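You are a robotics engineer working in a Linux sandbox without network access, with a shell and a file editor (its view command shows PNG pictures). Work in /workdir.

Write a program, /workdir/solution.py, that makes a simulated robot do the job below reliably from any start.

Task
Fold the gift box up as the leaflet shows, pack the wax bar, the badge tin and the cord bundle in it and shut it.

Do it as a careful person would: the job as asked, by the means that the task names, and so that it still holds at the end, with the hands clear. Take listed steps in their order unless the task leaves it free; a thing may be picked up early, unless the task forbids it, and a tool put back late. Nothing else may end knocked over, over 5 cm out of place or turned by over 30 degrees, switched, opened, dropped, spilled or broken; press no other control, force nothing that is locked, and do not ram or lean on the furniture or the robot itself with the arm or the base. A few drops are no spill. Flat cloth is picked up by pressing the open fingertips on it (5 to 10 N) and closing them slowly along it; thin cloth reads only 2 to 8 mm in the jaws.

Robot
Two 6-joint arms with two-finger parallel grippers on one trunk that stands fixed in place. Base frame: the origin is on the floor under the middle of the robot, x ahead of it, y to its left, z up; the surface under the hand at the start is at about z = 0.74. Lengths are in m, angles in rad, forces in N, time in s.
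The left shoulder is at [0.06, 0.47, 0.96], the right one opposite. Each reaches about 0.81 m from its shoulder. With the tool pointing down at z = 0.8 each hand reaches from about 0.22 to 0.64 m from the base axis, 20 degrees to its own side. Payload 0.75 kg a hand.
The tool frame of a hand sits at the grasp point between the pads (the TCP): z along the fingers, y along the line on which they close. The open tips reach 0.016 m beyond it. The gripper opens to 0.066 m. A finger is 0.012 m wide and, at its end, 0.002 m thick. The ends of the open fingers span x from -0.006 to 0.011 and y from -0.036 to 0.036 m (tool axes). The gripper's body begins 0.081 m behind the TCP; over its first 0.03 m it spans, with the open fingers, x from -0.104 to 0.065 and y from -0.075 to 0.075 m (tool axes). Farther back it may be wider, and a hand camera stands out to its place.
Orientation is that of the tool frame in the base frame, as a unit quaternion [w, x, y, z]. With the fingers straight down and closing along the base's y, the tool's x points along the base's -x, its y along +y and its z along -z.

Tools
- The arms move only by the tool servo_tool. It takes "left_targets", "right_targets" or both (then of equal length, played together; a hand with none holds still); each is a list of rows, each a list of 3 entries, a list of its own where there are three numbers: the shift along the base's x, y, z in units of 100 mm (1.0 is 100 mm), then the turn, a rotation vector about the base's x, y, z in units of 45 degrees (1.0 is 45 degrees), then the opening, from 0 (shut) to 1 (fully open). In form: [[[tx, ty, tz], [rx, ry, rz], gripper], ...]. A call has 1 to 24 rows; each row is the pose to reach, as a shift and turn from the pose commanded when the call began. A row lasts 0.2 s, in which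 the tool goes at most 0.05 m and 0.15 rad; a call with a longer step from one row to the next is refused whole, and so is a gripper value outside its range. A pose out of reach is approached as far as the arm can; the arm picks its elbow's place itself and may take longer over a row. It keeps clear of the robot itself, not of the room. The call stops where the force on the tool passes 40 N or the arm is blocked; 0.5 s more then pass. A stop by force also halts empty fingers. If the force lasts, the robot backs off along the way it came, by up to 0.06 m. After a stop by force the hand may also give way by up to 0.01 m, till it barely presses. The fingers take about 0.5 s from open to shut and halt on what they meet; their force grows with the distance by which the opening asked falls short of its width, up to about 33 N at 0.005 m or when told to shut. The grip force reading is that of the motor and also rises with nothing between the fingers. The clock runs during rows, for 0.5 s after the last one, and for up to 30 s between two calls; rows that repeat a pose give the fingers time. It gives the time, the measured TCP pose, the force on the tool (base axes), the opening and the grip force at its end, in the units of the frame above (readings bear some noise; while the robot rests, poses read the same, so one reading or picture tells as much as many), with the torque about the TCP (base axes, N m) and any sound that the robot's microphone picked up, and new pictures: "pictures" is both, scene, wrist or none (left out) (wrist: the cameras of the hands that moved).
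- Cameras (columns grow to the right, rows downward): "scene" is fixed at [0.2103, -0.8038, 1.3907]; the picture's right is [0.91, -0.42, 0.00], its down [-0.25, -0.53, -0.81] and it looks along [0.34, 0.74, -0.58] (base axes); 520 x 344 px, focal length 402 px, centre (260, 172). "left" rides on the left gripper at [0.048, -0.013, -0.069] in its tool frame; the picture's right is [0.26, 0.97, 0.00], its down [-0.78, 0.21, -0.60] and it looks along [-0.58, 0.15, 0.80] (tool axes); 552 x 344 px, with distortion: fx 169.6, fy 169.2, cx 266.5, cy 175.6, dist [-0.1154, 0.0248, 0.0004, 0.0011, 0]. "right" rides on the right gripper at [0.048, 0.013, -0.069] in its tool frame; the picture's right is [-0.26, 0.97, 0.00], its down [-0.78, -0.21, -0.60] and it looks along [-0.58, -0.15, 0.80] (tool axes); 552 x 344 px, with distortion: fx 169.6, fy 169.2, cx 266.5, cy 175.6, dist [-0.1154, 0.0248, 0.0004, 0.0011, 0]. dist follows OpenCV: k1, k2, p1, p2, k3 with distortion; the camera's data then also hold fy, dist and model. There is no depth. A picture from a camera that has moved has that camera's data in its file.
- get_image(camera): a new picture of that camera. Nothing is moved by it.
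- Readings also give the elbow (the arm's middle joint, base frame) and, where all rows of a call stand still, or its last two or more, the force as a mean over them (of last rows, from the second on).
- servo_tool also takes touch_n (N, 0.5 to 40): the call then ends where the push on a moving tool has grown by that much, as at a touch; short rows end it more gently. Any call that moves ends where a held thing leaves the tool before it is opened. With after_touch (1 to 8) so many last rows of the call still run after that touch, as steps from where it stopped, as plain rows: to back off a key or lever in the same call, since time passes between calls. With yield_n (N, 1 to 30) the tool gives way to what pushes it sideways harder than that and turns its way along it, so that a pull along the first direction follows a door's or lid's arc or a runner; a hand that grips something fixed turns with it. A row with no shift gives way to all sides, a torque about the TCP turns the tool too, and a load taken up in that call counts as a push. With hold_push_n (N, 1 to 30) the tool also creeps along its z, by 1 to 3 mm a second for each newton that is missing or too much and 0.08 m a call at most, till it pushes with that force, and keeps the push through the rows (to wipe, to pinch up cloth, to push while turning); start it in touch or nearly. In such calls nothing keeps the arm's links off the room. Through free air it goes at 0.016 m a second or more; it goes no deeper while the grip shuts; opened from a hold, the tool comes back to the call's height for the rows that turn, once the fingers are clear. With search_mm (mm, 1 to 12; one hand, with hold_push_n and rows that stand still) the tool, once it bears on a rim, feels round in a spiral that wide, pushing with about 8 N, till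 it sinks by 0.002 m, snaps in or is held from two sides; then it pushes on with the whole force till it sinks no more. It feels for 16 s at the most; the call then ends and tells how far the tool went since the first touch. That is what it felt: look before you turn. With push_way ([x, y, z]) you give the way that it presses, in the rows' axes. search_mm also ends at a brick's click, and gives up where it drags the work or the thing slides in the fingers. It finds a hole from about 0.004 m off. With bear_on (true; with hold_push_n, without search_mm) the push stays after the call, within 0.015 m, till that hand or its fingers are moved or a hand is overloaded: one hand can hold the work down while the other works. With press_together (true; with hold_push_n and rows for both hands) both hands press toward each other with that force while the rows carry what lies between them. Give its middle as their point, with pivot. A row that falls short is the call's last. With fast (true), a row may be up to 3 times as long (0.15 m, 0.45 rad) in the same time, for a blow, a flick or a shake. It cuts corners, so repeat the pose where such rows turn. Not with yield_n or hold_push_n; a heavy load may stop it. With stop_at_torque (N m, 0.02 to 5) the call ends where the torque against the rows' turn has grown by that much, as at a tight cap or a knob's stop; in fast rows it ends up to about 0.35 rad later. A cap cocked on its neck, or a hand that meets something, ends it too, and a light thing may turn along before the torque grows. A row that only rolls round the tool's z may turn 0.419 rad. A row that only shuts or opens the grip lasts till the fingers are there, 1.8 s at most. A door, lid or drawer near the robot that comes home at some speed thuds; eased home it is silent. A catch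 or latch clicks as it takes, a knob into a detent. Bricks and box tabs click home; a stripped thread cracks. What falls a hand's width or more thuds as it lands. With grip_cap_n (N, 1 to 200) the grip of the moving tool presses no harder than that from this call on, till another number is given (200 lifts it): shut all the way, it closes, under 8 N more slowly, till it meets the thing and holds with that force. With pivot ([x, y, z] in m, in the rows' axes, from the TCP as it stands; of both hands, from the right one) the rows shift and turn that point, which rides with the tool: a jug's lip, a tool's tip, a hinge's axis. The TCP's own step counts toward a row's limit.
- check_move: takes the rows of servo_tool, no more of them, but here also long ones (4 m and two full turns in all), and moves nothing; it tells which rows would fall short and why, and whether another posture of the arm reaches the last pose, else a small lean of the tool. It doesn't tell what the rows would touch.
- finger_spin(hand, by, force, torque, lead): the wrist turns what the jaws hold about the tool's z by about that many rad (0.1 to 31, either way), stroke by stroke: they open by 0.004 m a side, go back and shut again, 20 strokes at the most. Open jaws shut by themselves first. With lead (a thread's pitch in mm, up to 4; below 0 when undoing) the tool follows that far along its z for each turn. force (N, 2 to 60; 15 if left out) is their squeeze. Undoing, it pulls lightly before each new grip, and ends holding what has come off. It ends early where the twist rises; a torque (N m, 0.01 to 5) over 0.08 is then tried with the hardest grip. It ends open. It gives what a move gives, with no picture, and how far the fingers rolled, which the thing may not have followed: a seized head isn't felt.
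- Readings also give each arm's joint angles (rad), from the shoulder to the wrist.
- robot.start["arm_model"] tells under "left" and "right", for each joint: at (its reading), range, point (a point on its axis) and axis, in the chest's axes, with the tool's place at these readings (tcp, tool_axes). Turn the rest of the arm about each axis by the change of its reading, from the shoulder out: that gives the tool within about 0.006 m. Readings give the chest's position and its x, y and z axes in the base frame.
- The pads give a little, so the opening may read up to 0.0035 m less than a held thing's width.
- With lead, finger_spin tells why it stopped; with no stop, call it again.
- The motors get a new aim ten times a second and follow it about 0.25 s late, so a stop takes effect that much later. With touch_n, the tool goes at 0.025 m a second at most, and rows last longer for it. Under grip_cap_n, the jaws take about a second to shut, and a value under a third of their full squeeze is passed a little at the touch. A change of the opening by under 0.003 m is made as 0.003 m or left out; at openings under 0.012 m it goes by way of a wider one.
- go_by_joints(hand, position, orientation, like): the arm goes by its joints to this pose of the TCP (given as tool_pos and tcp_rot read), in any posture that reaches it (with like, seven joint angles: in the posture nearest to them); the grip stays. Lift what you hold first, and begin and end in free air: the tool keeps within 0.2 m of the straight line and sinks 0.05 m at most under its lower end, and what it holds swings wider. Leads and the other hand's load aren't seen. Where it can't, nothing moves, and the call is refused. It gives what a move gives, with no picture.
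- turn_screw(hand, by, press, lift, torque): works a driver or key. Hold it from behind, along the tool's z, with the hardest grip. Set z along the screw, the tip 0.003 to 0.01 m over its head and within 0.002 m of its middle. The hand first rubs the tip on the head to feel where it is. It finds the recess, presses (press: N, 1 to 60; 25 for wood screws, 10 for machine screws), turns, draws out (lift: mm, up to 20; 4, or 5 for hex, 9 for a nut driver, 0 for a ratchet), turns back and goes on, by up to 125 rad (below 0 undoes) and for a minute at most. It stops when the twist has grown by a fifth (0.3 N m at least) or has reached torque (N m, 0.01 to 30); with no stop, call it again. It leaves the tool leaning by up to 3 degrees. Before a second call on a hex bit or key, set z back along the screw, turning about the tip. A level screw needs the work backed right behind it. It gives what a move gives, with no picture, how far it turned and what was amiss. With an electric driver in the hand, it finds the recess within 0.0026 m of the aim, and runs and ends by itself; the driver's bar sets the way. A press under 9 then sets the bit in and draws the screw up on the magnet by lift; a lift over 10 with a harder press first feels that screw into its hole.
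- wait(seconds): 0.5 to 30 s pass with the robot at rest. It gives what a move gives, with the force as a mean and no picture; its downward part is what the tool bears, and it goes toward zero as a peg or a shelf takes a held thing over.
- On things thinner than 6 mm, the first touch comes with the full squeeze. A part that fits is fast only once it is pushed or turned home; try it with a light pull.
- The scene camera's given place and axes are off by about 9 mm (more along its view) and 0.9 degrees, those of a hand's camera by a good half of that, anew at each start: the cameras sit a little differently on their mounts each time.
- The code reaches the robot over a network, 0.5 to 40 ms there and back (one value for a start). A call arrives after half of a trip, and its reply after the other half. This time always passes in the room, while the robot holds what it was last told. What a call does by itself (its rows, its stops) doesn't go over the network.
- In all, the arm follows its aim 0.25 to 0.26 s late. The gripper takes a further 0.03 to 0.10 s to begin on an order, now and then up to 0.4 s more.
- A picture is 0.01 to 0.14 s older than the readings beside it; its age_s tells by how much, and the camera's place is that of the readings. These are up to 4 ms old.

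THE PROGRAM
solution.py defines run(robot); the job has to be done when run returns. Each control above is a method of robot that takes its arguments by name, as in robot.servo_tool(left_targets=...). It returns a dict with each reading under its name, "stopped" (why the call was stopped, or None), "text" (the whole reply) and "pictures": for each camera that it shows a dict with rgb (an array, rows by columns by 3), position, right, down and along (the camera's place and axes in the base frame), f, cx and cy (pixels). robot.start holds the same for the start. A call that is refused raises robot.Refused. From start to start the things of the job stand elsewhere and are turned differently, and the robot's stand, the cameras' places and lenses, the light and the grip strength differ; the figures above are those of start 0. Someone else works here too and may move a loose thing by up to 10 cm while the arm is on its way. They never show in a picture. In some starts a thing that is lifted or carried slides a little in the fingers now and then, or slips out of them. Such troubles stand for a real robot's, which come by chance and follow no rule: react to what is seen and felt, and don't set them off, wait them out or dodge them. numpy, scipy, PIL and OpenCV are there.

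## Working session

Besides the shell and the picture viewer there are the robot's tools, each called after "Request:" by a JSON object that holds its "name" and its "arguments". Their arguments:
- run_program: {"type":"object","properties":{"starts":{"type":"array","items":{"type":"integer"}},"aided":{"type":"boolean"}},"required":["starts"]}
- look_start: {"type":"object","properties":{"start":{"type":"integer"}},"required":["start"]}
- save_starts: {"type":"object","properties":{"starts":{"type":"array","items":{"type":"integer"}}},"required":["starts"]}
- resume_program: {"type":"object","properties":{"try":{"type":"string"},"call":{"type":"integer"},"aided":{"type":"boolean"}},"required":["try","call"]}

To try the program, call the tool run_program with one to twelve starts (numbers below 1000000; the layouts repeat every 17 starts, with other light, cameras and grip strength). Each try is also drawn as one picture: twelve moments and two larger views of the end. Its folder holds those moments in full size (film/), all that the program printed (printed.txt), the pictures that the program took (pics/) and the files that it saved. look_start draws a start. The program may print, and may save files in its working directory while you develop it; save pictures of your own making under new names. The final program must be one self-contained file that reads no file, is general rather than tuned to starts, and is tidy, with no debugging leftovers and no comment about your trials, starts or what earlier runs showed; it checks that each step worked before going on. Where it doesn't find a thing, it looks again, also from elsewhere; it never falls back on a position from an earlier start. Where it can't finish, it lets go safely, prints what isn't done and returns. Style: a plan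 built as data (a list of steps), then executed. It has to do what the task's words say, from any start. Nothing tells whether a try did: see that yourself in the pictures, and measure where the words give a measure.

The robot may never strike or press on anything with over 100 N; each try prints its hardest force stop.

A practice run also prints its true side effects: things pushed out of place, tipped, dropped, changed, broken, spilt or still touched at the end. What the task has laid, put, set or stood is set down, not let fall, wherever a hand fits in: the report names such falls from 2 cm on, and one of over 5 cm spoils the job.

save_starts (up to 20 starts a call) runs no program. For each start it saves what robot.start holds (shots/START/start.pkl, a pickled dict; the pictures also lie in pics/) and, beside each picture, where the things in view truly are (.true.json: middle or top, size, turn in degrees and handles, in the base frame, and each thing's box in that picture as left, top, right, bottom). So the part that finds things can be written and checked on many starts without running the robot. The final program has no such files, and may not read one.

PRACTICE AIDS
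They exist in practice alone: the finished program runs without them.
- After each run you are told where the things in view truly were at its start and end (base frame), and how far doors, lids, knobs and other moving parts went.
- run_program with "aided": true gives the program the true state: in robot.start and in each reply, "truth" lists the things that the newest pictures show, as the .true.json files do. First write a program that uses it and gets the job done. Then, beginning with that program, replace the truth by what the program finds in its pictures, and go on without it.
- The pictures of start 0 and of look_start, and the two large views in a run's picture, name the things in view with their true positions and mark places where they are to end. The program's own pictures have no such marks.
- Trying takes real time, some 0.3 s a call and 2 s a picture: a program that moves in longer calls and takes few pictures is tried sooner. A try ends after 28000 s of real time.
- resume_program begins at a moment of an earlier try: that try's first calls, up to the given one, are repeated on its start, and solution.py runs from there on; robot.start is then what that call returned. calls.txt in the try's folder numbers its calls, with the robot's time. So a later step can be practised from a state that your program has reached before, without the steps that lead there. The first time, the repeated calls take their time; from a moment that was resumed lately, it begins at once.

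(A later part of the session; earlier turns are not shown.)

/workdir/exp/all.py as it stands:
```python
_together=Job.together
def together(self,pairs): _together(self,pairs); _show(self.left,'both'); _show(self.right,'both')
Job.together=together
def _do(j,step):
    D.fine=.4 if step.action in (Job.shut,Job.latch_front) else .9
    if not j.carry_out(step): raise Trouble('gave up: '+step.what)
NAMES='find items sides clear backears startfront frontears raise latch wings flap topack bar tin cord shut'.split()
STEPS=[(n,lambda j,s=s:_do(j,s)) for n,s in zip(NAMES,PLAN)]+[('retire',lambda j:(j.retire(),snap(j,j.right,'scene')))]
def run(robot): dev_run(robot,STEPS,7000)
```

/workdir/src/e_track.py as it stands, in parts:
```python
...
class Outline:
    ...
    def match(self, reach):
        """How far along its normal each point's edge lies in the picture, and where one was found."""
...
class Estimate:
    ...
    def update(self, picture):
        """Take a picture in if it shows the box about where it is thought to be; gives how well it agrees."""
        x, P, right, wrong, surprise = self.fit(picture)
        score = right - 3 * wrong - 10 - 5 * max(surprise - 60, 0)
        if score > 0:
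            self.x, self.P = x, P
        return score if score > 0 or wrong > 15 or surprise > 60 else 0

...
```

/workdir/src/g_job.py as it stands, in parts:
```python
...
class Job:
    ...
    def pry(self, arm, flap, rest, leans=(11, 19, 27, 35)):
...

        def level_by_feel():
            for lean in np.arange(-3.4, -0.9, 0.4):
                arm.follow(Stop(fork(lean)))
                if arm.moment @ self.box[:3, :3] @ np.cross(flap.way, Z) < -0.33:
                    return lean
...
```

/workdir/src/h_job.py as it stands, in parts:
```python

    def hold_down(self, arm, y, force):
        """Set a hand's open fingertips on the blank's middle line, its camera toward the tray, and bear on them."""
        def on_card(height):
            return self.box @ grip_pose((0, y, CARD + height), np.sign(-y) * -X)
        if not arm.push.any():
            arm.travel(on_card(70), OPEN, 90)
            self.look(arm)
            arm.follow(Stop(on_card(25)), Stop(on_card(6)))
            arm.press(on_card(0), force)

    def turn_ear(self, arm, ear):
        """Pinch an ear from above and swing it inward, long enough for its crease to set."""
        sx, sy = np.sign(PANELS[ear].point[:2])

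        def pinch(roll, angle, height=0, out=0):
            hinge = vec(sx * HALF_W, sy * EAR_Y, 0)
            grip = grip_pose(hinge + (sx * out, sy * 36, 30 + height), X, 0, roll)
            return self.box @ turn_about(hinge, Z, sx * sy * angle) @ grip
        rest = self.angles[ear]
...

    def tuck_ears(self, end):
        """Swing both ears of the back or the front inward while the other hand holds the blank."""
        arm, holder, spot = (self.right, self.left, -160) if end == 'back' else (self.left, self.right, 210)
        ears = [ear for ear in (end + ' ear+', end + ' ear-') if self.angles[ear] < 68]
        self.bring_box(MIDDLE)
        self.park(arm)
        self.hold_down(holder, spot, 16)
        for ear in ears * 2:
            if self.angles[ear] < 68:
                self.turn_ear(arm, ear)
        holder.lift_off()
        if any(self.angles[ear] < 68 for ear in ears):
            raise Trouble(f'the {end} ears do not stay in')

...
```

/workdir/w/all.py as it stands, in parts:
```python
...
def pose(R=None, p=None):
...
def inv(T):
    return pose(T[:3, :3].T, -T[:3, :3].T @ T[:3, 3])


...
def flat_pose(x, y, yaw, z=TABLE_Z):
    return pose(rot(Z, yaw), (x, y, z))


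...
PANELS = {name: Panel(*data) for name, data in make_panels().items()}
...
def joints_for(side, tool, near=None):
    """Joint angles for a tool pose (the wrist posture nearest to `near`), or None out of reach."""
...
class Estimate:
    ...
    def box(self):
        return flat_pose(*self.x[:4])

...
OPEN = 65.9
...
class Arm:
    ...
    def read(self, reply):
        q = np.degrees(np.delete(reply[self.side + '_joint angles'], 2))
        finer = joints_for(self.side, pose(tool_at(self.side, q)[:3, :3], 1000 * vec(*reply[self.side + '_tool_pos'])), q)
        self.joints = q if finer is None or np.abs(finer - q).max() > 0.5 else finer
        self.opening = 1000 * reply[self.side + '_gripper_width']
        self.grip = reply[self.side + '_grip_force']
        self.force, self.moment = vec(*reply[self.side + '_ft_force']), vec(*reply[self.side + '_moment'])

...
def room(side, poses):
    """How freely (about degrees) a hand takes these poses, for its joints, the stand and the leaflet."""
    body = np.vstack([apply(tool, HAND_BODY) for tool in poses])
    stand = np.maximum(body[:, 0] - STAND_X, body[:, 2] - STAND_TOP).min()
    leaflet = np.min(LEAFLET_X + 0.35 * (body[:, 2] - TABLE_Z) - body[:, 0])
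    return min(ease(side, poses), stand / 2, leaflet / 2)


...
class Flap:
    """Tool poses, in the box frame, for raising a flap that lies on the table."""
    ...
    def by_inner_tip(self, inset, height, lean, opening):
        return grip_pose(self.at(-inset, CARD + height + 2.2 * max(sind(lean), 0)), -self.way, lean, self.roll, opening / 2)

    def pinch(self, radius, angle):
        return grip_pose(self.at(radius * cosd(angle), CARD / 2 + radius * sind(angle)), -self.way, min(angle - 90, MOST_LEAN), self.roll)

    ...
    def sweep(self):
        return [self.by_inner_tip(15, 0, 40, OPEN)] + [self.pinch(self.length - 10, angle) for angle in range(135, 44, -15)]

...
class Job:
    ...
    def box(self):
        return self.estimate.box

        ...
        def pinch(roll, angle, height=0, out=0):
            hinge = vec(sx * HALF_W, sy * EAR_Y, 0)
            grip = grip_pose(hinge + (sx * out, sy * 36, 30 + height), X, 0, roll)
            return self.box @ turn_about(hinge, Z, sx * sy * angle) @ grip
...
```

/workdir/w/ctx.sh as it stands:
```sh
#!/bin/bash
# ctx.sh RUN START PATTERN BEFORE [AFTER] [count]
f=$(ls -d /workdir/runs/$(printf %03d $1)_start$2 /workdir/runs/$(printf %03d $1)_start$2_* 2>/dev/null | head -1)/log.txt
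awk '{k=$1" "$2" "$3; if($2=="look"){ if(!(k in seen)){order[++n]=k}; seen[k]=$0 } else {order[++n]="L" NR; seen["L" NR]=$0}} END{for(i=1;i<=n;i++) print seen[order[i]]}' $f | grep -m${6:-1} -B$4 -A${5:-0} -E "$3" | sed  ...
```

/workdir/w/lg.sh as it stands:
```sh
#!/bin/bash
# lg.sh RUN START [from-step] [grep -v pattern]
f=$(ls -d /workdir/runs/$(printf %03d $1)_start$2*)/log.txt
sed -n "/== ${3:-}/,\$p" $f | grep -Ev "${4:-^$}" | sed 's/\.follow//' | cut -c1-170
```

```bash
cd /workdir && W=170 w/ctx.sh 51 5 '^stand the' 0 75 1 | grep -Ev ' wait |let_go|park|level_by|approach|pry.bear' | head -40; grep -h 'HALT' runs/051_start5/log.txt | cut -c100-300 | head -3; grep -n 'row 2: ' runs/051_start5/calls.txt | head -2 | cut -c1-400
```

```text
stand the sides up: the right arm halted: out of reach
#237 432s carry_out.travel r [20 -103 228] L0 e[1.8 -1.7 -1.4] F[0 -0 -3] w65.9/0 | 297,-482,165 
#238 433s carry_out.travel r [-3 -35 230] L0 e[-0.0 -0.8 0.9] F[-1 -2 0] w65.9/0 | 297,-482,165 
#239 look s 39/5/8 moved[ 4.7  2.1 14.2] err[-3.9  2.4 -0.5] be+=-18(-12) s-=28(69)
#239 look r 108/50/37 REJECTED moved[0. 0. 0.] err[-3.9  2.4 -0.5] be+=-18(-12) s-=28(69)
#240 437s recognise.travel r [-5 -34 149] L0 e[-2.0 0.7 0.4] F[-1 1 2] w65.9/0 | 297,-482,165 be+=-12
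#241 look s 32/1/21 moved[-6.4  1.7  8.9] err[-1.1  2.   0.1] s+=98(89) fe+=1(-17) be+=-18(-12) s-=28(69)
#241 look r 91/20/24 moved[-1.3  2.3  1. ] err[-2.4  4.3  1.1] s+=98(89) fe+=2(-17) be+=-18(-12) s-=8(69)
#242 442s look_at_flap.travel r [-6 -2 80] L0 e[0.3 -1.5 0.5] F[-1 -0 2] w65.9/0 | 297,-482,165 
#243 look r 74/17/28 moved[ 2.4 -1.2  0.2] err[4.  1.9 0.9] s+=81(89) fe+=1(-17) be+=-18(-12) s-=-1(69)
#244 447s drag_box.travel r [1 205 73] L0 e[1.5 -0.4 -0.3] F[4 -3 1] w65.9/0 | 297,-482,165 
#245 look r 59/25/6 REJECTED moved[0. 0. 0.] err[4.  1.9 0.9] s+=81(89) fe+=1(-17) be+=-18(-12) s-=-1(69)
#246 look s 0/-0/0 blind moved[0. 0. 0.] err[ -52.  -138.1  -17.1] s+=81(89) fe+=1(-17) be+=-18(-12) s-=-1(69)
#246 look r 14/45/2 REJECTED moved[0. 0. 0.] err[ -52.  -138.1  -17.1] s+=81(89) fe+=1(-17) be+=-18(-12) s-=-1(69)
#247 451s recognise.travel r [0 205 87] L0 e[0.1 -0.4 -1.7] F[-1 -0 -3] w65.9/0 | 297,-482,165 
#248 452s recognise.travel r [0 205 148] L0 e[0.1 -0.5 -1.2] F[-0 -0 -4] w65.9/0 | 297,-482,165 
#249 look s 58/7/9 moved[25.2 -0.4 -5.7] err[1.2 1.5 1.2] s+=90(89) fe+=4(-17) be+=-18(-12) s-=-1(69)
#249 look r 92/9/2 moved[-1.9  0.7 -0.5] err[-0.7  2.2  0.7] s+=89(89) fe+=4(-17) be+=-13(-12) s-=-1(69)
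#250 456s drag_box r [0 205 10] L0 e[0.5 -0.4 1.4] F[-2 -0 1] w65.9/0 | 297,-482,165 
#251 457s drag_box.press r [0 205 4] L0 e[0.5 0.1 0.8] F[-1 -1 16] w65.9/0 | 297,-482,165 
#252 460s drag_box r [-98 99 4] L1 e[-1.7 3.6 0.7] F[7 3 12] w65.9/0 | 383,-405,173 
#253 462s drag_box r [-5 205 77] L0 e[0.9 0.6 -1.8] F[2 1 -4] w65.9/0 | 383,-405,173 
#254 look s 72/20/12 moved[-45.    0.1   1.4] err[-16.5   4.8  -5.9] fe+=6(-17) s-=-2(69)
#254 look r 57/17/71 REJECTED moved[0. 0. 0.] err[-16.5   4.8  -5.9] fe+=6(-17) s-=-2(69)
#255 look s 69/17/2 moved[-0.   0.6  2.1] err[-16.5   5.3  -3.8] s+=91(89) fe+=9(-17) s-=-2(69)
#255 look r 69/6/40 moved[12.2 -1.8  3.9] err[-4.3  3.5  0.1] fe+=11(-17) s-=-3(69)
#256 469s carry_box.travel r [76 0 80] L0 e[-0.5 0.3 -0.5] F[-4 -2 -2] w49.6/0 | 383,-405,173 
#257 look r 66/48/2 REJECTED moved[0. 0. 0.] err[-4.3  3.5  0.1] fe+=11(-17) s-=-3(69)
#258 look s 38/22/5 REJECTED moved[0. 0. 0.] err[  9.7 -10.5   6.1] fe+=11(-17) s-=-3(69)
#258 look r 68/51/6 REJECTED moved[0. 0. 0.] err[  9.7 -10.5   6.1] fe+=11(-17) s-=-3(69)
#259 473s recognise.travel r [77 0 89] L0 e[0.9 0.2 -0.2] F[0 0 -3] w49.6/0 | 383,-405,173 
#260 476s recognise.travel r [76 0 149] L0 e[-0.1 0.3 -0.2] F[0 0 -4] w49.6/0 | 383,-405,173 
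#261 look s 36/28/10 REJECTED moved[0. 0. 0.] err[  9.7 -10.5   6.1] fe+=11(-17) s-=-3(69)
#261 look r 136/47/10 REJECTED moved[0. 0. 0.] err[  9.7 -10.5   6.1] fe+=11(-17) s-=-3(69)
#262 479s recognise.travel r [96 3 150] L0 e[-0.7 0.1 0.5] F[-4 -1 -1] w49.6/0 | 383,-405,173 
#263 look s 29/2/13 moved[-20.6  32.7 -12. ] err[-10.9  22.2   0. ] fe+=11(-17) s-=-3(69)
#263 look r 117/44/41 REJECTED moved[0. 0. 0.] err[-10.9  22.2   0. ] fe+=11(-17) s-=-3(69)
#264 483s recognise.travel r [136 7 150] L0 e[-0.3 -0.3 1.0] F[-5 -2 0] w49.6/0 | 383,-405,173 
#265 look s 11/43/19 REJECTED moved[0. 0. 0.] err[ 23.7 -24.5  -5.9] fe+=11(-17) s-=-3(69)
#265 look r 91/51/16 REJECTED moved[0. 0. 0.] err[ 23.7 -24.5  -5.9] fe+=11(-17) s-=-3(69)
right hand out of reach, approached as far as the arm can: row 2 (row 2: the arm can't tak
```

```bash
cd /workdir && ls runs/051_start5 | grep -v my_ | head; grep -n "can't" runs/051_start5/calls.txt runs/051_start5/printed.txt | head -3 | cut -c1-500; sed -n 226,228p runs/051_start5/calls.txt | cut -c1-400; cat src/d_kin.py; cat src/c_cam.py | head -70
```

```text
calls.txt
film
film.png
log.pkl
log.txt
pics
printed.txt
solution.py
states.pkl
226 416.9 s wait
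227 418.0 s servo_tool
228 419.1 s wait
# ---------------------------------------------------------------- arm kinematics

UPPER_ARM, ELBOW_OFFSET, FOREARM, HAND = 305.8, 11.23, 300.0, 199.7
JOINT_RANGE = np.degrees([[-3.05, 3.05], [-1.815, 1.2217], [0.035, 3.1], [-3.05, 3.05], [-1.83, 2.199], [-3.05, 3.05]])

STIFFNESS = vec(250, 330, 250, 60, 65, 40)  # N m / rad
FRICTION = vec(0.23, 0.67, 0.48, 0.17, 0.13, 0.31)  # by so much a moving joint trails its command
SAG = np.array([[0, 0, 0], [0.86, 0.6, 0.2], [0, 0.57, 0], [0, 0, 0.41], [0, 0, 0.36], [0, 0, 0]])  # per level link


def shoulder_of(side):
    return vec(60, 470 if side == 'left' else -470, 960)


def joints_for(side, tool, near=None):
    """Joint angles for a tool pose (the wrist posture nearest to `near`), or None out of reach."""
    wrist = tool[:3, 3] - HAND * tool[:3, 2] - shoulder_of(side)
    distance = np.linalg.norm(wrist)
    if distance >= UPPER_ARM + FOREARM:
        return None
    bend = np.degrees(np.arccos((distance ** 2 - UPPER_ARM ** 2 - FOREARM ** 2) / (2 * UPPER_ARM * FOREARM)))
    inner = np.degrees(np.arcsin(FOREARM * np.sin(np.radians(bend)) / distance))
    q1 = np.degrees(np.arctan2(wrist[1], wrist[0]))
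    q2 = np.degrees(np.arccos(wrist[2] / distance)) - inner - ELBOW_OFFSET
    q3 = bend + ELBOW_OFFSET
    R = (rot(Z, q1) @ rot(Y, q2 + q3)).T @ tool[:3, :3]
    q4, q5, q6 = np.degrees([np.arctan2(R[1, 2], R[0, 2]), np.arccos(np.clip(R[2, 2], -1, 1)),
                             np.arctan2(R[2, 1], -R[2, 0])])
    s = -1 if side == 'left' else 1
    options = [vec(s * q1, q2, q3, s * q4, q5, s * q6), vec(s * q1, q2, q3, s * q4 + 180, -q5, s * q6 + 180)]
    if near is None:
        return options[0]
    options = [near + wrap(q - near) for q in options]
    return min(options, key=lambda q: np.abs(q - near).sum())


def joint_margin(q):
    return -90.0 if q is None else np.min(np.minimum(q - JOINT_RANGE[:, 0], JOINT_RANGE[:, 1] - q))


def arm_links(side, q):
    """At these joint angles: each joint's axis, a point on each axis, and the tool's pose."""
    s = -1 if side == 'left' else 1
    swing = rot(Z, s * q[0])
    forearm = swing @ rot(Y, q[1] + q[2])
    bent = forearm @ rot(Z, s * q[3]) @ rot(Y, q[4])
    shoulder = shoulder_of(side)
    elbow = shoulder + UPPER_ARM * (swing @ rot(Y, q[1] + ELBOW_OFFSET))[:, 2]
    wrist = elbow + FOREARM * forearm[:, 2]
    axes = np.array([s * Z, swing[:, 1], swing[:, 1], s * forearm[:, 2], bent[:, 1], s * bent[:, 2]])
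    points = np.array([shoulder, shoulder, elbow, wrist, wrist, wrist])
    return axes, points, pose(bent @ rot(Z, s * q[5]), wrist + HAND * bent[:, 2])


def tool_at(side, q):
    return arm_links(side, q)[2]


def give(side, q, push):
    """How far the joints give way under the arm's weight and a push of the fingertips (N)."""
    axes, points, tool = arm_links(side, q)
    links = unit(np.array([points[2] - points[1], points[3] - points[2], tool[:3, 2]]))
    sag = np.sum(SAG * (axes @ np.cross(links, -Z).T), 1)
    torque = np.sum(axes * np.cross((apply(tool, TIP) - points) / 1000, push), 1)
    return sag - np.degrees(torque / STIFFNESS)
# ---------------------------------------------------------------- pictures

class Picture:
    """A camera picture with its lens, and the colour planes that the fits use."""

    def __init__(self, name, data, joints=None):
        self.name, self.joints = name, joints
        self.rgb = np.asarray(data['rgb'])
        self.size = vec(*self.rgb.shape[1::-1])
        self.focal = vec(data['f'], data.get('fy', data['f']))
        self.centre = vec(data['cx'], data['cy'])
        self.dist = vec(*data.get('dist', (0, 0, 0, 0, 0)))
        axes = orthonormal(np.array([data['right'], data['down'], data['along']], float).T)
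        self.read_pose = pose(axes, 1000 * vec(*data['position']))
        smooth = cv2.GaussianBlur(self.rgb.astype(np.float32), (0, 0), 0.7) + 8
        self.value = smooth.max(2) - 8
        robot = smooth[(self.value > 15) & (self.value < max(60, np.percentile(self.value, 3)))]
        self.colour = smooth / np.median(robot / robot[:, 1:2], 0)  # white balance on the robot's grey
        red, blue = self.colour[..., 0], self.colour[..., 2]
        warmth = np.log(red / blue)
        self.card = np.clip((warmth - 0.08) / 0.08, 0, 1) * (self.value > 35)
        self.table = np.clip((-warmth - 0.08) / 0.08, 0, 1) * (self.value > 35)
        self.lit = 1.0 * (self.value > 0.4 * np.percentile(self.value, 70))
        self.bluish = blue - 0.72 * red

    def project(self, points):
        """Pixels of points given in the camera's frame."""
        xy = points[..., :2] / np.maximum(points[..., 2:], 1.0)
        x, y = xy[..., 0], xy[..., 1]
        k1, k2, p1, p2, k3 = self.dist
        r2 = x * x + y * y
        gain = 1 + r2 * (k1 + r2 * (k2 + r2 * k3))
        bent = np.stack([x * gain + 2 * p1 * x * y + p2 * (r2 + 2 * x * x),
                         y * gain + p1 * (r2 + 2 * y * y) + 2 * p2 * x * y], -1)
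        return self.centre + self.focal * bent

    def rays(self, pixels):
        """Rays through pixels, in the camera's frame."""
        K = np.array([[self.focal[0], 0, self.centre[0]], [0, self.focal[1], self.centre[1]], [0, 0, 1]])
        flat = np.asarray(pixels, float).reshape(-1, 1, 2)
        stop = (cv2.TERM_CRITERIA_COUNT, 30, 0)
        xy = cv2.undistortPointsIter(flat, K, self.dist, None, None, stop)[:, 0]
        return np.c_[xy, np.ones(len(xy))]

    def shows(self, points, margin=3.0):
        """Which points, given in the camera's frame, lie in the field of view."""
        pixels = self.project(points)
        ahead = np.linalg.norm(points[..., :2], axis=-1) < 3 * points[..., 2] - 30
        return ahead & np.all((pixels > margin) & (pixels < self.size - 1 - margin), -1)


def sample(plane, pixels, order=1):
    return map_coordinates(plane, [pixels[..., 1], pixels[..., 0]], order=order, mode='nearest')


def gauss_newton(residual, start, prior, spread, rounds=3, soft=0.6):
    """Robust least squares with a normal prior; gives the solution and its covariance."""
    x = np.array(start, float)
    for _ in range(rounds):
        r = residual(x)
        J = np.stack([(residual(x + 0.01 * e) - r) / 0.01 for e in np.eye(len(x))], 1)
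        weight = 1 / (1 + (r / soft) ** 2)
        H = (J.T * weight) @ J + np.diag(1 / spread ** 2)
        x -= np.linalg.solve(H, (J.T * weight) @ r + (x - prior) / spread ** 2)
    return x, np.linalg.inv(H)


# ---------------------------------------------------------------- hand and eye

TIP = vec(2.5, 0, 16.0)
```

```bash
cd /workdir && cat src/[a-z]_*.py > w/all.py && cat > w/t41.py <<'E'
exec(open('/workdir/w/all.py').read())
np.set_printoptions(precision=0,suppress=True,linewidth=200)
B=flat_pose(316,-484,162)
for roll in (0,180):
    f=Flap('side-',roll); run=[B@t for t in f.sweep()]
    print(roll,room('right',run)); print(np.array([joints_for('right',t) for t in run]))
def fr(crease,box):
    return max(room('right',[box@t for t in [f.by_inner_tip(15,0,40,OPEN)]+[f.pinch(f.length-10,a) for a in range(135,44,-5)]]) for f in (Flap(crease,0),Flap(crease,180)))
hinge=inv(pose(p=PANELS['side-'].point*(1,1,0)))
for yaw in (135,150,165,180,195):
    print(yaw, list(range(-605,-100,45)))
    for x in (345,365,385,405,425,445,465):
        print(x,np.array([fr('side-',flat_pose(x,y,yaw)@hinge) for y in range(-605,-100,45)]))
E
python3 w/t41.py
```

```text
0 5.053644599473129
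[[   1.   18.  151. -155.   30.   83.]
 [   6.   16.  159. -153.   36.   86.]
 [   1.    9.  151. -133.   13.   61.]
 [  -3.   10.  139.  -13.   17.  -63.]
 [  -6.   16.  124.    0.   39.  -78.]
 [  -8.   26.  109.    3.   59.  -82.]
 [  -9.   38.   93.    4.   79.  -83.]
 [ -10.   51.   76.    5.   98.  -84.]]
180 -90.0
[[  -0.   18.  151. -157.   30.  -96.]
 [   4.   16.  159. -155.   36.  -93.]
 [  -0.    9.  151. -136.   13. -117.]
 [  -4.   10.  139.  -12.   17.  115.]
 [  -7.   16.  125.    0.   39.  101.]
 [  -9.   26.  109.    3.   59.   97.]
 [ -10.   38.   93.    4.   79.   96.]
 [ -11.   51.   76.    5.   98.   96.]]
135 [-605, -560, -515, -470, -425, -380, -335, -290, -245, -200, -155, -110]
345 [ 4.  8. 12. 15. 15. 15. 15. 15. 15. 15. 15. 15.]
365 [ 5.  9. 13. 15. 15. 15. 15. 15. 15. 15. 15. 15.]
385 [ 6. 10. 14. 18. 22. 23. 23. 23. 23. 23. 22. 18.]
405 [ 7. 11. 15. 19. 23. 24. 24. 24. 23. 21. 19. 16.]
425 [ 9. 12. 16. 19. 20. 21. 22. 21. 20. 18. 16. 12.]
445 [ 5. 10. 13. 16. 17. 18. 18. 18. 17. 15. 12.  8.]
465 [-7.  5.  9. 12. 13. 14. 15. 14. 13. 11.  8.  3.]
150 [-605, -560, -515, -470, -425, -380, -335, -290, -245, -200, -155, -110]
345 [-4.  1.  5.  5.  5.  5.  5.  5.  5.  5.  5.  5.]
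365 [-4.  1.  5. 10. 14. 15. 15. 15. 15. 15. 15. 14.]
385 [-3.  1.  6. 10. 14. 15. 15. 15. 15. 15. 15. 11.]
405 [-2.  2.  6. 11. 15. 19. 20. 19. 17. 15. 11.  6.]
425 [-0.  3.  7. 11. 15. 17. 16. 15. 14. 11.  7. -1.]
445 [  0.   4.   8.  11.  13.  13.  13.  11.   9.   6.  -0. -90.]
465 [-90.  -2.   4.   7.   8.   8.   8.   7.   4.  -3. -90. -90.]
165 [-605, -560, -515, -470, -425, -380, -335, -290, -245, -200, -155, -110]
345 [-1. -4. -2.  0.  0.  0.  0.  0.  0.  0.  0.  0.]
365 [-2. -5. -3.  2.  6. 10. 10. 10. 10. 10. 10.  5.]
385 [-3. -7. -3.  1.  6. 11. 15. 15. 15. 12.  7. -3.]
405 [ -3.  -7.  -3.   1.   6.  11.  15.  14.  11.   7.   1. -90.]
425 [ -2.  -5.  -2.   2.   6.  11.  12.  10.   7.   2. -90. -90.]
445 [ -4.  -4.  -1.   3.   7.   9.   7.   5.  -1. -25. -90. -90.]
465 [-90.  -8.  -1.   3.   3.   3.   0.  -8. -90. -90. -90. -90.]
180 [-605, -560, -515, -470, -425, -380, -335, -290, -245, -200, -155, -110]
345 [ 1.  1. -1. -4. -1.  1.  1.  1.  1.  1.  1. -2.]
365 [  7.   2.  -2.  -4.  -2.   2.   7.  11.  11.  10.   3. -90.]
385 [  6.   2.  -3.  -6.  -3.   2.   6.  11.  10.   5. -10. -90.]
405 [  6.   1.  -3.  -8.  -3.   1.   6.  10.   6.  -4. -90. -90.]
425 [  6.   2.  -3.  -6.  -3.   2.   6.   5.  -3. -90. -90. -90.]
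445 [  3.   2.  -2.  -4.  -2.   2.   3.  -6. -90. -90. -90. -90.]
465 [-17.  -5.  -3.  -5.  -3.  -5. -17. -90. -90. -90. -90. -90.]
195 [-605, -560, -515, -470, -425, -380, -335, -290, -245, -200, -155, -110]
345 [  0.   0.   0.   0.  -2.  -4.  -1.  -1.  -1.  -1.  -1. -90.]
365 [ 10.  10.   6.   2.  -3.  -5.  -2.   2.   6.   5. -17. -90.]
385 [ 15.  11.   6.   1.  -3.  -7.  -3.   2.   6.  -4. -90. -90.]
405 [ 15.  11.   6.   1.  -3.  -7.  -3.   2.   0. -90. -90. -90.]
425 [ 12.  11.   6.   2.  -2.  -5.  -2.   0. -90. -90. -90. -90.]
445 [  7.   9.   7.   3.  -1.  -4.  -4. -90. -90. -90. -90. -90.]
465 [  0.   3.   3.   3.  -1.  -8. -90. -90. -90. -90. -90. -90.]
```

```bash
cd /workdir && W=200 w/ctx.sh 51 2 '^roll the' 7 0 1; echo; W=150 w/ctx.sh 51 4 'click' 36 8 1 | grep -v ' wait l.*180 $' | sed 's/roll_over l//'
```

```text
#437 906s roll_over l [6 -88 2] L2 e[5.6 -10.7 -12.7] F[0 0 11] w6.6/7 | 341,-72,-178 
#438 907s wait l [6 -88 2] L2 e[5.6 -10.8 -12.8] F[-0 -0 11] w6.4/6 | 341,-72,-178 
#439 909s roll_over l [2 -83 7] L1 e[2.3 -5.6 -7.3] F[1 -1 -3] w16.4/0 | 341,-76,-179 inner=41.4 front=7.2 rim=43.0 be-=83.8
#440 912s roll_over l [-0 -66 48] L26 e[-0.2 -0.0 0.7] F[-4 5 -4] w59.4/0 | 341,-79,-179 front=14.9
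#441 915s roll_over l [-3 -65 144] L26 e[-2.6 1.0 1.6] F[-0 0 -4] w65.7/0 | 341,-79,-179 
#442 look s 180/71/2 REJECTED moved[0. 0. 0.] err[ 4.1 -5.2 -6. ] front=51(15) rim=10(43) inner=10(42)
#442 look l 89/19/4 moved[0.6 2.7 5.6] err[ 4.7 -2.5 -0.4] front=44(15) rim=11(43) inner=17(42)
roll the inner wall over till its tabs click: row 1 steps farther than a row can; nothing moved

#421 885s wait l [3 -78 12] L0 e[3.0 -0.0 -2.2] F[-3 5 14] w8.4/22 | 335,-3,180 inner=107.8
#422 887s  [3 -79 13] L0 e[2.9 -1.0 -1.8] F[0 1 0] w16.5/0 | 335,-3,180 inner=106.9
#423 890s  [1 -66 47] L25 e[0.6 0.5 -0.8] F[-3 5 -3] w59.2/0 | 335,-3,180 
#424 892s  [1 -66 141] L26 e[0.7 -0.2 -1.4] F[0 1 -3] w66.0/0 | 335,-3,180 
#425 look s 200/9/15 moved[ 1.4 37.6 -6.2] err[ 4.  -2.4  0.1] front=67(90) rim=10(72) inner=11(107) fe+=84(90) s-=92(89) fe-=83(90)
#425 look l 111/55/35 REJECTED moved[0. 0. 0.] err[ 4.  -2.4  0.1] front=67(90) rim=10(72) inner=11(107) fe+=84(90) s-=92(89) fe-=83(90)
#426 901s roll_over.travel l [-0 -68 45] L0 e[-0.0 1.9 0.3] F[-1 0 2] w66.0/0 | 335,-3,180 
#427 903s  [4 -75 8] L1 e[3.7 -4.9 -7.0] F[-1 2 2] w21.6/0 | 335,-3,180 
#428 904s  [3 -78 7] L1 e[3.1 -7.2 -7.6] F[1 -2 5] w8.4/29 | 335,-3,180 rim=73.2
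#429 906s  [3 -77 7] L1 e[3.2 -6.9 -7.7] F[-1 -0 19] w8.4/29 | 335,-3,180 
#430 907s  [3 -77 7] L1 e[3.2 -6.9 -7.7] F[-2 2 19] w8.4/28 | 335,-3,180 
#432 909s  [3 -77 7] L1 e[3.2 -6.9 -7.9] F[-1 2 17] w8.6/18 | 335,-3,180 
#433 911s wait l [3 -77 7] L1 e[3.2 -6.9 -7.9] F[-1 2 18] w8.6/18 | 335,-3,180 rim=74.4 inner=105.9
#434 912s  [3 -77 7] L1 e[3.2 -6.9 -8.2] F[-2 2 17] w8.6/15 | 335,-3,180 rim=75.0 inner=105.3
#435 914s wait l [4 -77 7] L1 e[3.5 -6.7 -8.2] F[-2 2 18] w8.6/16 | 335,-3,180 rim=75.8 inner=104.5
#436 915s  [4 -77 5] L1 e[3.5 -6.8 -9.6] F[-2 3 16] w8.8/12 | 335,-3,180 rim=76.6 inner=103.8 s-=88.7
#437 916s wait l [4 -77 5] L1 e[3.5 -6.8 -9.9] F[-3 3 15] w8.8/12 | 335,-3,180 rim=77.4 inner=103.0
#438 917s  [4 -77 2] L1 e[4.2 -7.1 -12.6] F[-3 3 10] w9.0/8 | 335,-3,180 rim=77.9 inner=102.5
#440 920s  [4 -78 2] L1 e[4.5 -7.2 -13.0] F[-2 5 10] w8.8/7 | 335,-3,180 s+=88.7
#442 923s  [5 -78 3] L2 e[5.2 -7.8 -12.1] F[1 -1 -2] w16.3/0 | 335,-3,180 front=89.6 rim=76.6
#443 926s  [1 -67 45] L26 e[0.8 -0.9 -2.5] F[-4 5 -4] w59.2/0 | 335,-3,180 
#444 928s  [-2 -69 141] L26 e[-1.6 -2.2 -2.0] F[-0 -0 -4] w66.0/0 | 335,-3,180 
#445 look s 188/6/15 moved[ 1.4 37.5 -6.3] err[ 4.1 -2.4  0.1] front=67(90) rim=10(77) inner=11(102) s+=88(89) s-=92(89)
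#445 look l 110/53/36 REJECTED moved[0. 0. 0.] err[ 4.1 -2.4  0.1] front=67(90) rim=10(77) inner=11(102) s-=92(89)
#446 938s roll_over.travel l [-0 -72 46] L0 e[-0.1 -1.2 1.3] F[-1 0 0] w66.0/0 | 335,-3,180 
#447 939s  [3 -75 8] L1 e[2.6 -4.4 -7.0] F[0 0 2] w20.9/0 | 335,-3,180 
#448 940s  [3 -77 7] L1 e[2.5 -6.2 -7.9] F[-0 -0 6] w8.4/29 | 335,-4,180 front=90.3 rim=77.3 inner=103.1
#449 942s  [3 -76 7] L1 e[2.7 -6.0 -8.0] F[-2 1 18] w8.4/29 | 335,-4,180 
#450 943s  [3 -76 7] L1 e[2.7 -6.0 -8.1] F[-1 1 18] w8.4/29 | 335,-4,180 
#451 944s wait l [3 -76 7] L1 e[2.7 -6.1 -8.1] F[1 -3 18] w8.4/29 | 335,-4,180 rim=77.7
#452 946s  [3 -76 7] L1 e[2.7 -6.0 -8.1] F[-2 0 19] w8.6/18 | 335,-4,180 inner=102.4
#453 947s wait l [3 -76 7] L1 e[2.7 -6.0 -8.2] F[-0 1 19] w8.6/18 | 335,-4,180 rim=78.4 inner=102.0
#454 948s  [3 -76 7] L1 e[2.7 -6.0 -8.2] F[-2 0 18] w8.6/15 | 335,-4,180 rim=79.0 inner=101.5
#455 950s wait l [3 -76 7] L1 e[2.7 -6.0 -8.3] F[-1 1 17] w8.6/16 | 335,-4,180 rim=79.5 inner=100.9 heard: click, click
#456 952s  [2 -75 7] L1 e[2.1 -5.0 -8.1] F[1 -2 0] w16.3/0 | 335,-4,180 front=89.6 rim=78.2
#457 954s  [-1 -71 109] L0 e[-0.6 -0.6 -1.5] F[-0 -0 -3] w66.0/0 | 335,-4,180 
#458 look s 240/0/30 moved[14.2 52.1  5.8] err[ 2.9 -1.   0.2] front=74(90) rim=10(78) inner=5(101) s+=88(89) fe+=85(90) s-=92(89) fe-=86(90)
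#458 look l 20/65/39 REJECTED moved[0. 0. 0.] err[ 2.9 -1.   0.2] front=74(90) rim=10(78) inner=5(101) fe+=85(90) fe-=86(90)
#459 963s latch_front.lift_off r [1 217 82] L0 e[1.2 0.2 -0.8] F[0 0 -3] w66.0/0 | 335,-4,180 
== wings at call 459
#460 964s park.travel l [-0 -70 147] L0 e[-0.4 -0.6 -2.0] F[-1 0 -3] w66.0/0 | 335,-4,180 
#461 967s park.travel l [4 -380 169] L0 e[-1.1 -0.3 -0.1] F[-4 2 -0] w66.0/0 | 335,-4,180 
```

```bash
cd /workdir && python3 - <<'E'
import re,numpy as np,collections
for s in range(6):
    L=open(f'runs/051_start{s}/log.txt').read().split('\n'); cnt=collections.Counter(l.split()[0] for l in L if ' look ' in l)
    out=[];step='';errs=[];S=[]
    for l in L:
        if l.startswith('=='): step=l.split()[1]
        if re.match('[a-z]',l) and 'arm halted' in l or l.startswith('roll'): break
        m=re.match(r'(#\d+) look (\w) (\d+)/(-?\d+)/(\d+)( REJECTED| blind)? moved\[(.*?)\] err\[(.*?)\](.*)',l)
        if m and cnt[m[1]]<=2:
            S.append(int(m[5])); errs.append([float(v) for v in m[8].split()])
            if int(m[5])>14 or m[6] or int(m[4])>.12*int(m[3]): out.append(f"{step}{m[1]}{m[2]} {m[3]}/{m[4]}/{m[5]}{m[6] or ''}{m[9][:50]}")
    print(s,len(S),'surprise pct',np.percentile(S,[50,90,97]),'err mean',np.mean(errs,0).round(1),'sd',np.std(errs,0).round(1)); print('   ','\n    '.join(out[:9]))
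E
```

```text
0 54 surprise pct [1. 2. 5.] err mean [3.4 2.6 0.2] sd [1.4 1.2 0.4]
    
1 35 surprise pct [ 1.   7.6 14.9] err mean [-5.1 -0.   0.7] sd [2.4 0.8 0.3]
    sides#98r 92/16/15 s+=93(89) fe+=-15(-16)
    sides#103r 95/12/15 s+=93(89)
2 53 surprise pct [1.   4.   6.32] err mean [ 3.3 -1.9 -0.4] sd [1.  0.6 0.4]
    sides#201r 99/17/5 s-=95(95) fe-=-27(-36) be-=-27(-37)
3 64 surprise pct [1.   3.7  8.55] err mean [-7.2 -0.4 -0.3] sd [2.6 1.4 0.6]
    sides#245r 20/66/13 REJECTED be+=-14(6) s-=92(87) fe-=-20(-9) be-=-20(-9)
    sides#253s 186/17/20 be+=-1(2)
    frontears#422l 54/11/3 rim=8(0) inner=8(16)
4 107 surprise pct [1.   4.4  7.82] err mean [4.4 3.8 0.5] sd [3.6 1.6 0.6]
    sides#182r 38/92/8 REJECTED be+=-20(-8) s-=92(83) fe-=-20(-1) be-=-20(-1)
    sides#205r 26/66/19 REJECTED s-=95(84) fe-=-20(-13) be-=-20(-13)
    sides#221r 108/2/15 s+=87(89) be+=-12(-7) fe-=-37(-38) be-=-39(-38)
    backears#311r 114/16/2 s-=93(89) be-=-41(-38)
    wings#498r 78/17/0 
    wings#552r 40/12/1 blind 
    wings#569r 85/12/2 
    bar#724l 59/8/1 
5 44 surprise pct [1.  2.7 3. ] err mean [-2.3  2.4  0.2] sd [1.3 0.8 0.3]
    sides#35r 62/13/1 
    sides#55r 59/9/0 
    sides#125r 79/10/0 
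    sides#140r 82/11/2 
```

```bash
cd /workdir && cat > w/acts.py <<'E'
"""acts.py RUN START... : one line per step with the sequence of actions and resulting true angles"""
import re,sys,glob
for s in sys.argv[2:]:
    f=glob.glob(f'/workdir/runs/{int(sys.argv[1]):03d}_start{s}/log.txt')+glob.glob(f'/workdir/runs/{int(sys.argv[1]):03d}_start{s}_*/log.txt')
    print('---',s); seq=[]; last=None; t=0; t0=0; ch={}; box=''
    def flush():
        global ch
        if last: seq.append(last+(':'+box if last in('carry','drag') else '')+(('('+','.join(f'{k}{v}' for k,v in ch.items())+')') if ch else ''))
        ch={}
    name=None
    for l in open(f[0]):
        if l.startswith(('==','END')):
            flush(); last=None
            if name and seq: print(f'{name} {t-t0}s',' '.join(seq)[:700])
            name=l.split()[1]; seq=[]; t0=t; continue
        if re.match('[a-z]',l): flush(); last=None; seq.append('!!'+l.split(': ',1)[-1][:45].strip()); continue
        m=re.match(r'#\d+ (\d+)s (\w+)\S* .*\| (\S+)(.*)',l)
        if not m: continue
        t=int(m[1]); a=m[2].replace('_box','').replace('look_at_flap','L')
        if a in('wait','park','level_by_feel','let_go','hold_down','tuck_ears','both','carry_out','lower'): a=last
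        if a!=last: flush(); last=a
        box=m[3]; ch.update({k:round(float(v)) for k,v in re.findall(r'([a-z+-]+)=(-?[\d.]+)',m[4]) if k[:2] not in('fe','be') or a=='turn_ear' and float(v)>40})
        if 'click' in l: ch['CLICK']=''
E
python3 w/acts.py 51 0 2 3 4 | grep -Ev '^(latch|raise)'
```

```text
--- 0
sides 432s drag:473,-534,20 L pry(s-15) L pry(s-24) L pry(s-31) L bend(s-69) L squash(s-88) L carry:469,-423,150(s-88) L pry(s+18) L pry(s+25) L pry(s+33) L bend(s+69) L squash(s+89) L
clear 84s sight pick set_down sight drag_item sight pick set_down sight drag_item sight pick set_down
backears 105s carry:338,-1,179 turn_ear(be+83,s+90,front0,be-84,s-88,inner1)
startfront 59s L pry(rim0,inner17) L
frontears 83s turn_ear(fe+84,s+90,s-89,fe-84)
--- 2
sides 406s drag:432,-183,-179 L pry(s+10) L pry(s+25) L pry(s+33) L drag:479,-260,179 L bend(s+69) L squash(s+90) L carry:349,-271,166 L pry(s-12) L pry(s+89,s-28) L bend(s-70) L squash(s-95) L
clear 94s sight pick set_down sight pick set_down sight pick set_down sight drag_item sight pick set_down
backears 121s carry:337,2,-179(s-90) !!a pose is out of the right arm's reach turn_ear(be+84,s+90,s-91,be-85)
startfront 55s L pry(inner16,rim0) L
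frontears 83s turn_ear(fe+84,back0,lid1,s-90,fe-84)
--- 3
sides 478s drag:467,-206,-168 L pry(s+20) L pry(s+29) L bend(s+68) drag:469,-222,-171 L squash(s+88) L carry:362,-226,165(s+88) L pry(s-13) L pry(s-15) L pry(s-15) L pry(s-15) L pry(s-15) L pry(s-17) L pry(s-25) L bend(s-69) L squash(s-87,s+88) L carry:342,-223,165(s-87) L
clear 95s sight pick set_down sight drag_item sight pick set_down sight drag_item sight pick set_down
backears 123s carry:348,1,-180(s-87) !!a pose is out of the right arm's reach !!a pose is out of the right arm's reach turn_ear(s+89,be+84,front0,s-87,back0,inner0,be-84)
startfront 63s L pry(rim0,inner16) L
frontears 84s turn_ear(s+90,fe+84,s-87,fe-84)
--- 4
sides 452s L pry(s+11) L drag:476,-281,177 L pry(s+30) L bend(s+69) L squash(s+90) L carry:372,-275,167(s+90) drag:321,-276,169 L pry(s-13) L pry(s-29) L bend(s-69,back0) L squash(s-83) L carry:324,-270,165(s-84) L squash(s-84) L squash(s-95) L
clear 95s sight drag_item sight pick set_down sight drag_item sight pick set_down sight drag_item sight pick set_down
backears 105s carry:334,1,179(s-89) turn_ear(be+84,front0,inner0,s-90,be-84)
startfront 51s L pry(rim1,inner16) L
frontears 83s turn_ear(fe+84,back0,lid1,fe-84)
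wings 361s carry:310,-82,179 L pry(w-13) L pry(w-33) L bend(w-70) L squash(w-98) L carry:474,-86,179 L pry(w+24) L pry(w+34) L bend(w+69) L squash(w+92,w-91) L
flap 124s L pry(flap21) L pry(flap30) L bend(flap70) L
topack 33s carry:366,8,-179(s+90) drag:339,34,176
bar 32s sight pick put_in lies_inside
tin 29s sight pick put_in lies_inside
cord 26s sight pick put_in lies_inside
shut 44s carry:342,-32,-180 hold_tray !!the left arm halted: out of reach !!the right arm halted: out of reach !!the right arm halted: out of reach
```

```bash
cd /workdir && grep -n 'carry_box' runs/051_start3/log.txt | sed -n 5p; awk '/carry_box.follow/{n++} n>=4' runs/051_start3/log.txt | grep -Ev ' wait |park|level_by|approach|pry.bear|look_at' | sed 's/\.follow//' | sed -n 3,36p | cut -c1-140; echo; w/lg.sh 51 2 sides ' wait |park|level_by|approach|pry.bear|look_at|drag' | sed -n 3,28p | cut -c1-140
```

```text
110:#93 207s carry_box.follow r [74 -1 81] L0 e[-2.3 -0.6 0.4] F[-0 0 -4] w50.4/0 | 416,-223,177 s+=88
#94 look r 117/2/1 moved[-0.2  1.2 -0. ] err[-9.6  0.1 -0.4] 
#95 209s carry_box.travel r [75 -1 82] L0 e[-1.7 -1.4 1.1] F[0 0 -4] w50.4/0 | 416,-223,177 
#96 look r 117/2/0 moved[-0.2  0.2 -0. ] err[-9.8  0.3 -0.4] 
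#97 211s carry_box r [77 0 24] L0 e[0.7 0.5 -2.0] F[-3 -0 2] w50.4/0 | 416,-223,177 
#98 212s carry_box r [77 1 22] L0 e[0.9 0.6 -3.1] F[-2 -1 6] w1.8/31 | 416,-223,177 s+=89
#99 214s carry_box r [129 -9 24] L0 e[-2.0 0.7 -0.6] F[-4 -4 -3] w1.8/30 | 362,-225,165 
#100 216s carry_box r [75 -1 80] L0 e[-2.0 -1.0 0.3] F[-1 1 -3] w49.8/0 | 362,-226,165 s+=88
#101 look s 201/4/2 moved[ 1.5 -1.5  0.1] err[-10.5  -0.7   0.1] be+=-14(-13)
#101 look r 116/2/1 moved[0.7 0.9 0. ] err[-9.9  0.3  0.1] 
#103 look r 86/2/1 moved[-0.2 -0.2 -0.1] err[-10.    0.1   0. ] 
#104 221s pry r [-96 0 10] L4 e[1.6 0.2 -1.1] F[1 -2 2] w65.7/0 | 362,-226,165 
#105 look r 79/1/0 moved[0.1 0.2 0. ] err[-9.9  0.3  0.1] 
#107 225s pry.press r [-98 0 2] L4 e[-0.8 0.1 -0.1] F[1 -1 23] w65.4/0 | 362,-226,165 
#114 230s pry r [-96 1 1] L2 e[-0.0 0.9 -0.2] F[-9 -8 25] w61.8/14 | 363,-226,165 
#115 233s pry r [-95 1 9] L11 e[0.8 1.1 -0.6] F[-12 -10 23] w60.9/13 | 362,-226,165 s-=16
#117 239s pry r [-93 2 13] L19 e[1.6 1.8 -0.7] F[-10 -11 23] w60.0/14 | 361,-226,164 s-=26
#119 246s pry r [-91 4 16] L26 e[1.4 3.8 -2.1] F[-8 -5 23] w53.7/8 | 358,-226,164 s-=32
#121 252s pry r [-86 3 17] L34 e[3.6 3.5 -4.8] F[-5 -3 30] w46.5/0 | 358,-226,164 s-=13
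#124 254s pry r [-87 4 18] L34 e[3.0 3.6 -3.6] F[-1 -1 15] w48.0/0 | 357,-226,164 
#125 256s pry r [-91 1 84] L35 e[-1.4 0.7 2.3] F[-1 1 -4] w66.0/0 | 355,-226,164 
#127 look r 82/1/1 moved[-6.6 -0.4 -1.3] err[-9.5 -0.  -0.2] s-=12(13)
#128 262s pry r [-97 1 18] L0 e[1.7 0.9 -1.5] F[-1 -1 1] w66.0/0 | 355,-226,164 
#129 look r 77/1/1 moved[ 0.4  1.  -0. ] err[-9.1  0.9 -0.2] 
#131 265s pry.press r [-98 -0 3] L0 e[0.3 -0.2 -0.1] F[-1 -1 20] w65.7/0 | 355,-226,164 
#132 266s pry.press r [-98 -0 3] L0 e[0.4 -0.0 -0.2] F[-1 -1 25] w65.7/0 | 355,-226,164 
#133 267s pry r [-94 2 3] L0 e[1.8 2.2 0.0] F[-6 -4 14] w51.9/5 | 350,-226,164 s-=15
#134 268s pry r [-93 3 3] L0 e[2.4 3.5 0.4] F[-3 -1 7] w54.6/0 | 348,-227,164 
#135 270s pry r [-97 -0 64] L0 e[-1.2 -0.4 0.7] F[-0 1 -3] w65.7/0 | 348,-227,164 
#138 look r 84/2/1 moved[-6.6 -0.3  0.1] err[-8.8  1.6 -0.2] 
#139 275s pry r [-98 2 19] L0 e[0.4 2.2 -0.9] F[-1 -1 1] w65.7/0 | 348,-227,164 
#140 look r 77/1/0 moved[0.1 0.1 0. ] err[-8.7  1.7 -0.1] 
#143 280s pry.press r [-98 1 3] L0 e[0.5 1.1 0.1] F[-3 -2 23] w65.4/0 | 348,-227,164 
#144 281s pry r [-95 2 3] L0 e[0.5 1.9 0.3] F[-6 -4 12] w53.1/8 | 346,-226,164 s-=17
#145 284s pry r [-93 3 8] L10 e[1.5 2.9 -0.8] F[-5 -5 11] w50.7/5 | 343,-226,163 s-=28

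#10 look s 288/1/4 moved[-13.1  22.2   2.3] err[ 6.2 -1.1 -0.7] 
#10 look r 67/0/1 moved[-0.4 -0.4 -0. ] err[ 5.7 -1.6 -0.7] 
#12 look r 112/3/5 moved[-2.  -0.3 -0.1] err[ 3.7 -1.9 -0.8] 
#13 26s pry r [97 -2 11] L4 e[-0.5 -2.0 0.1] F[-1 1 2] w65.9/0 | 432,-183,-179 
#14 look r 101/1/2 moved[-0.7  0.4  0. ] err[ 3.  -1.4 -0.8] 
#16 30s pry.press r [98 -0 4] L4 e[0.9 -0.4 1.9] F[-1 -0 27] w65.5/0 | 432,-183,-179 
#21 34s pry r [96 -0 3] L2 e[0.0 -0.1 1.5] F[5 4 26] w61.5/12 | 432,-183,-179 
#22 37s pry r [95 0 10] L11 e[-0.5 0.2 1.1] F[7 5 23] w60.8/14 | 432,-183,-179 s+=16
#24 43s pry r [94 0 14] L19 e[-0.8 0.2 0.7] F[9 5 24] w59.6/15 | 432,-182,-179 s+=26
#26 49s pry r [93 -0 16] L26 e[0.3 -0.3 -2.0] F[7 3 21] w48.2/0 | 434,-182,-179 s+=10
#28 51s pry r [93 -0 16] L27 e[0.6 -0.4 -1.5] F[5 2 12] w49.4/0 | 434,-182,-179 
#29 53s pry r [91 -0 77] L27 e[-1.2 -0.0 -0.6] F[-0 -1 -2] w65.9/0 | 439,-182,-180 
#31 look r 110/3/1 moved[ 6.9  0.9 -0.5] err[ 2.9 -1.5 -0.3] s+=8(10)
#32 57s pry r [97 2 15] L4 e[0.2 2.0 0.4] F[-1 -0 2] w65.9/0 | 439,-182,-180 
#33 look r 102/1/1 moved[-0.   0.6  0.1] err[ 2.9 -0.9 -0.2] 
#37 64s pry.press r [97 -1 4] L4 e[0.2 -1.2 1.9] F[0 -2 26] w65.7/0 | 439,-182,-180 
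#45 71s pry r [95 -1 3] L2 e[-0.4 -1.1 1.2] F[5 4 24] w62.0/13 | 439,-182,-180 
#46 74s pry r [94 -1 10] L10 e[-0.5 -0.9 0.5] F[7 6 26] w60.8/13 | 439,-182,-180 s+=25
#48 79s pry r [92 -1 14] L18 e[-0.8 -1.0 0.3] F[10 6 27] w59.5/13 | 439,-182,-180 s+=35
#50 85s pry r [93 -1 17] L26 e[2.1 -1.4 -0.8] F[14 8 30] w53.8/12 | 439,-182,-180 s+=43
#53 92s pry r [91 -2 19] L34 e[2.6 -1.9 -1.6] F[12 7 26] w50.1/6 | 442,-181,180 s+=48
#55 102s pry r [89 -3 20] L35 e[0.9 -3.4 -1.1] F[5 1 12] w51.2/0 | 445,-180,180 s+=25
#56 104s pry r [86 1 80] L35 e[-1.9 0.6 -0.8] F[-1 1 -3] w65.9/0 | 450,-180,179 
#58 look r 109/2/2 moved[11.3  0.8 -0.9] err[ 3.1 -2.1 -0.1] s+=25(25)
#59 108s pry r [95 1 26] L0 e[0.4 1.0 0.7] F[-1 0 2] w65.9/0 | 450,-180,179 
#60 look r 101/1/0 moved[0.1 0.5 0. ] err[ 3.3 -1.6 -0.1] 
```

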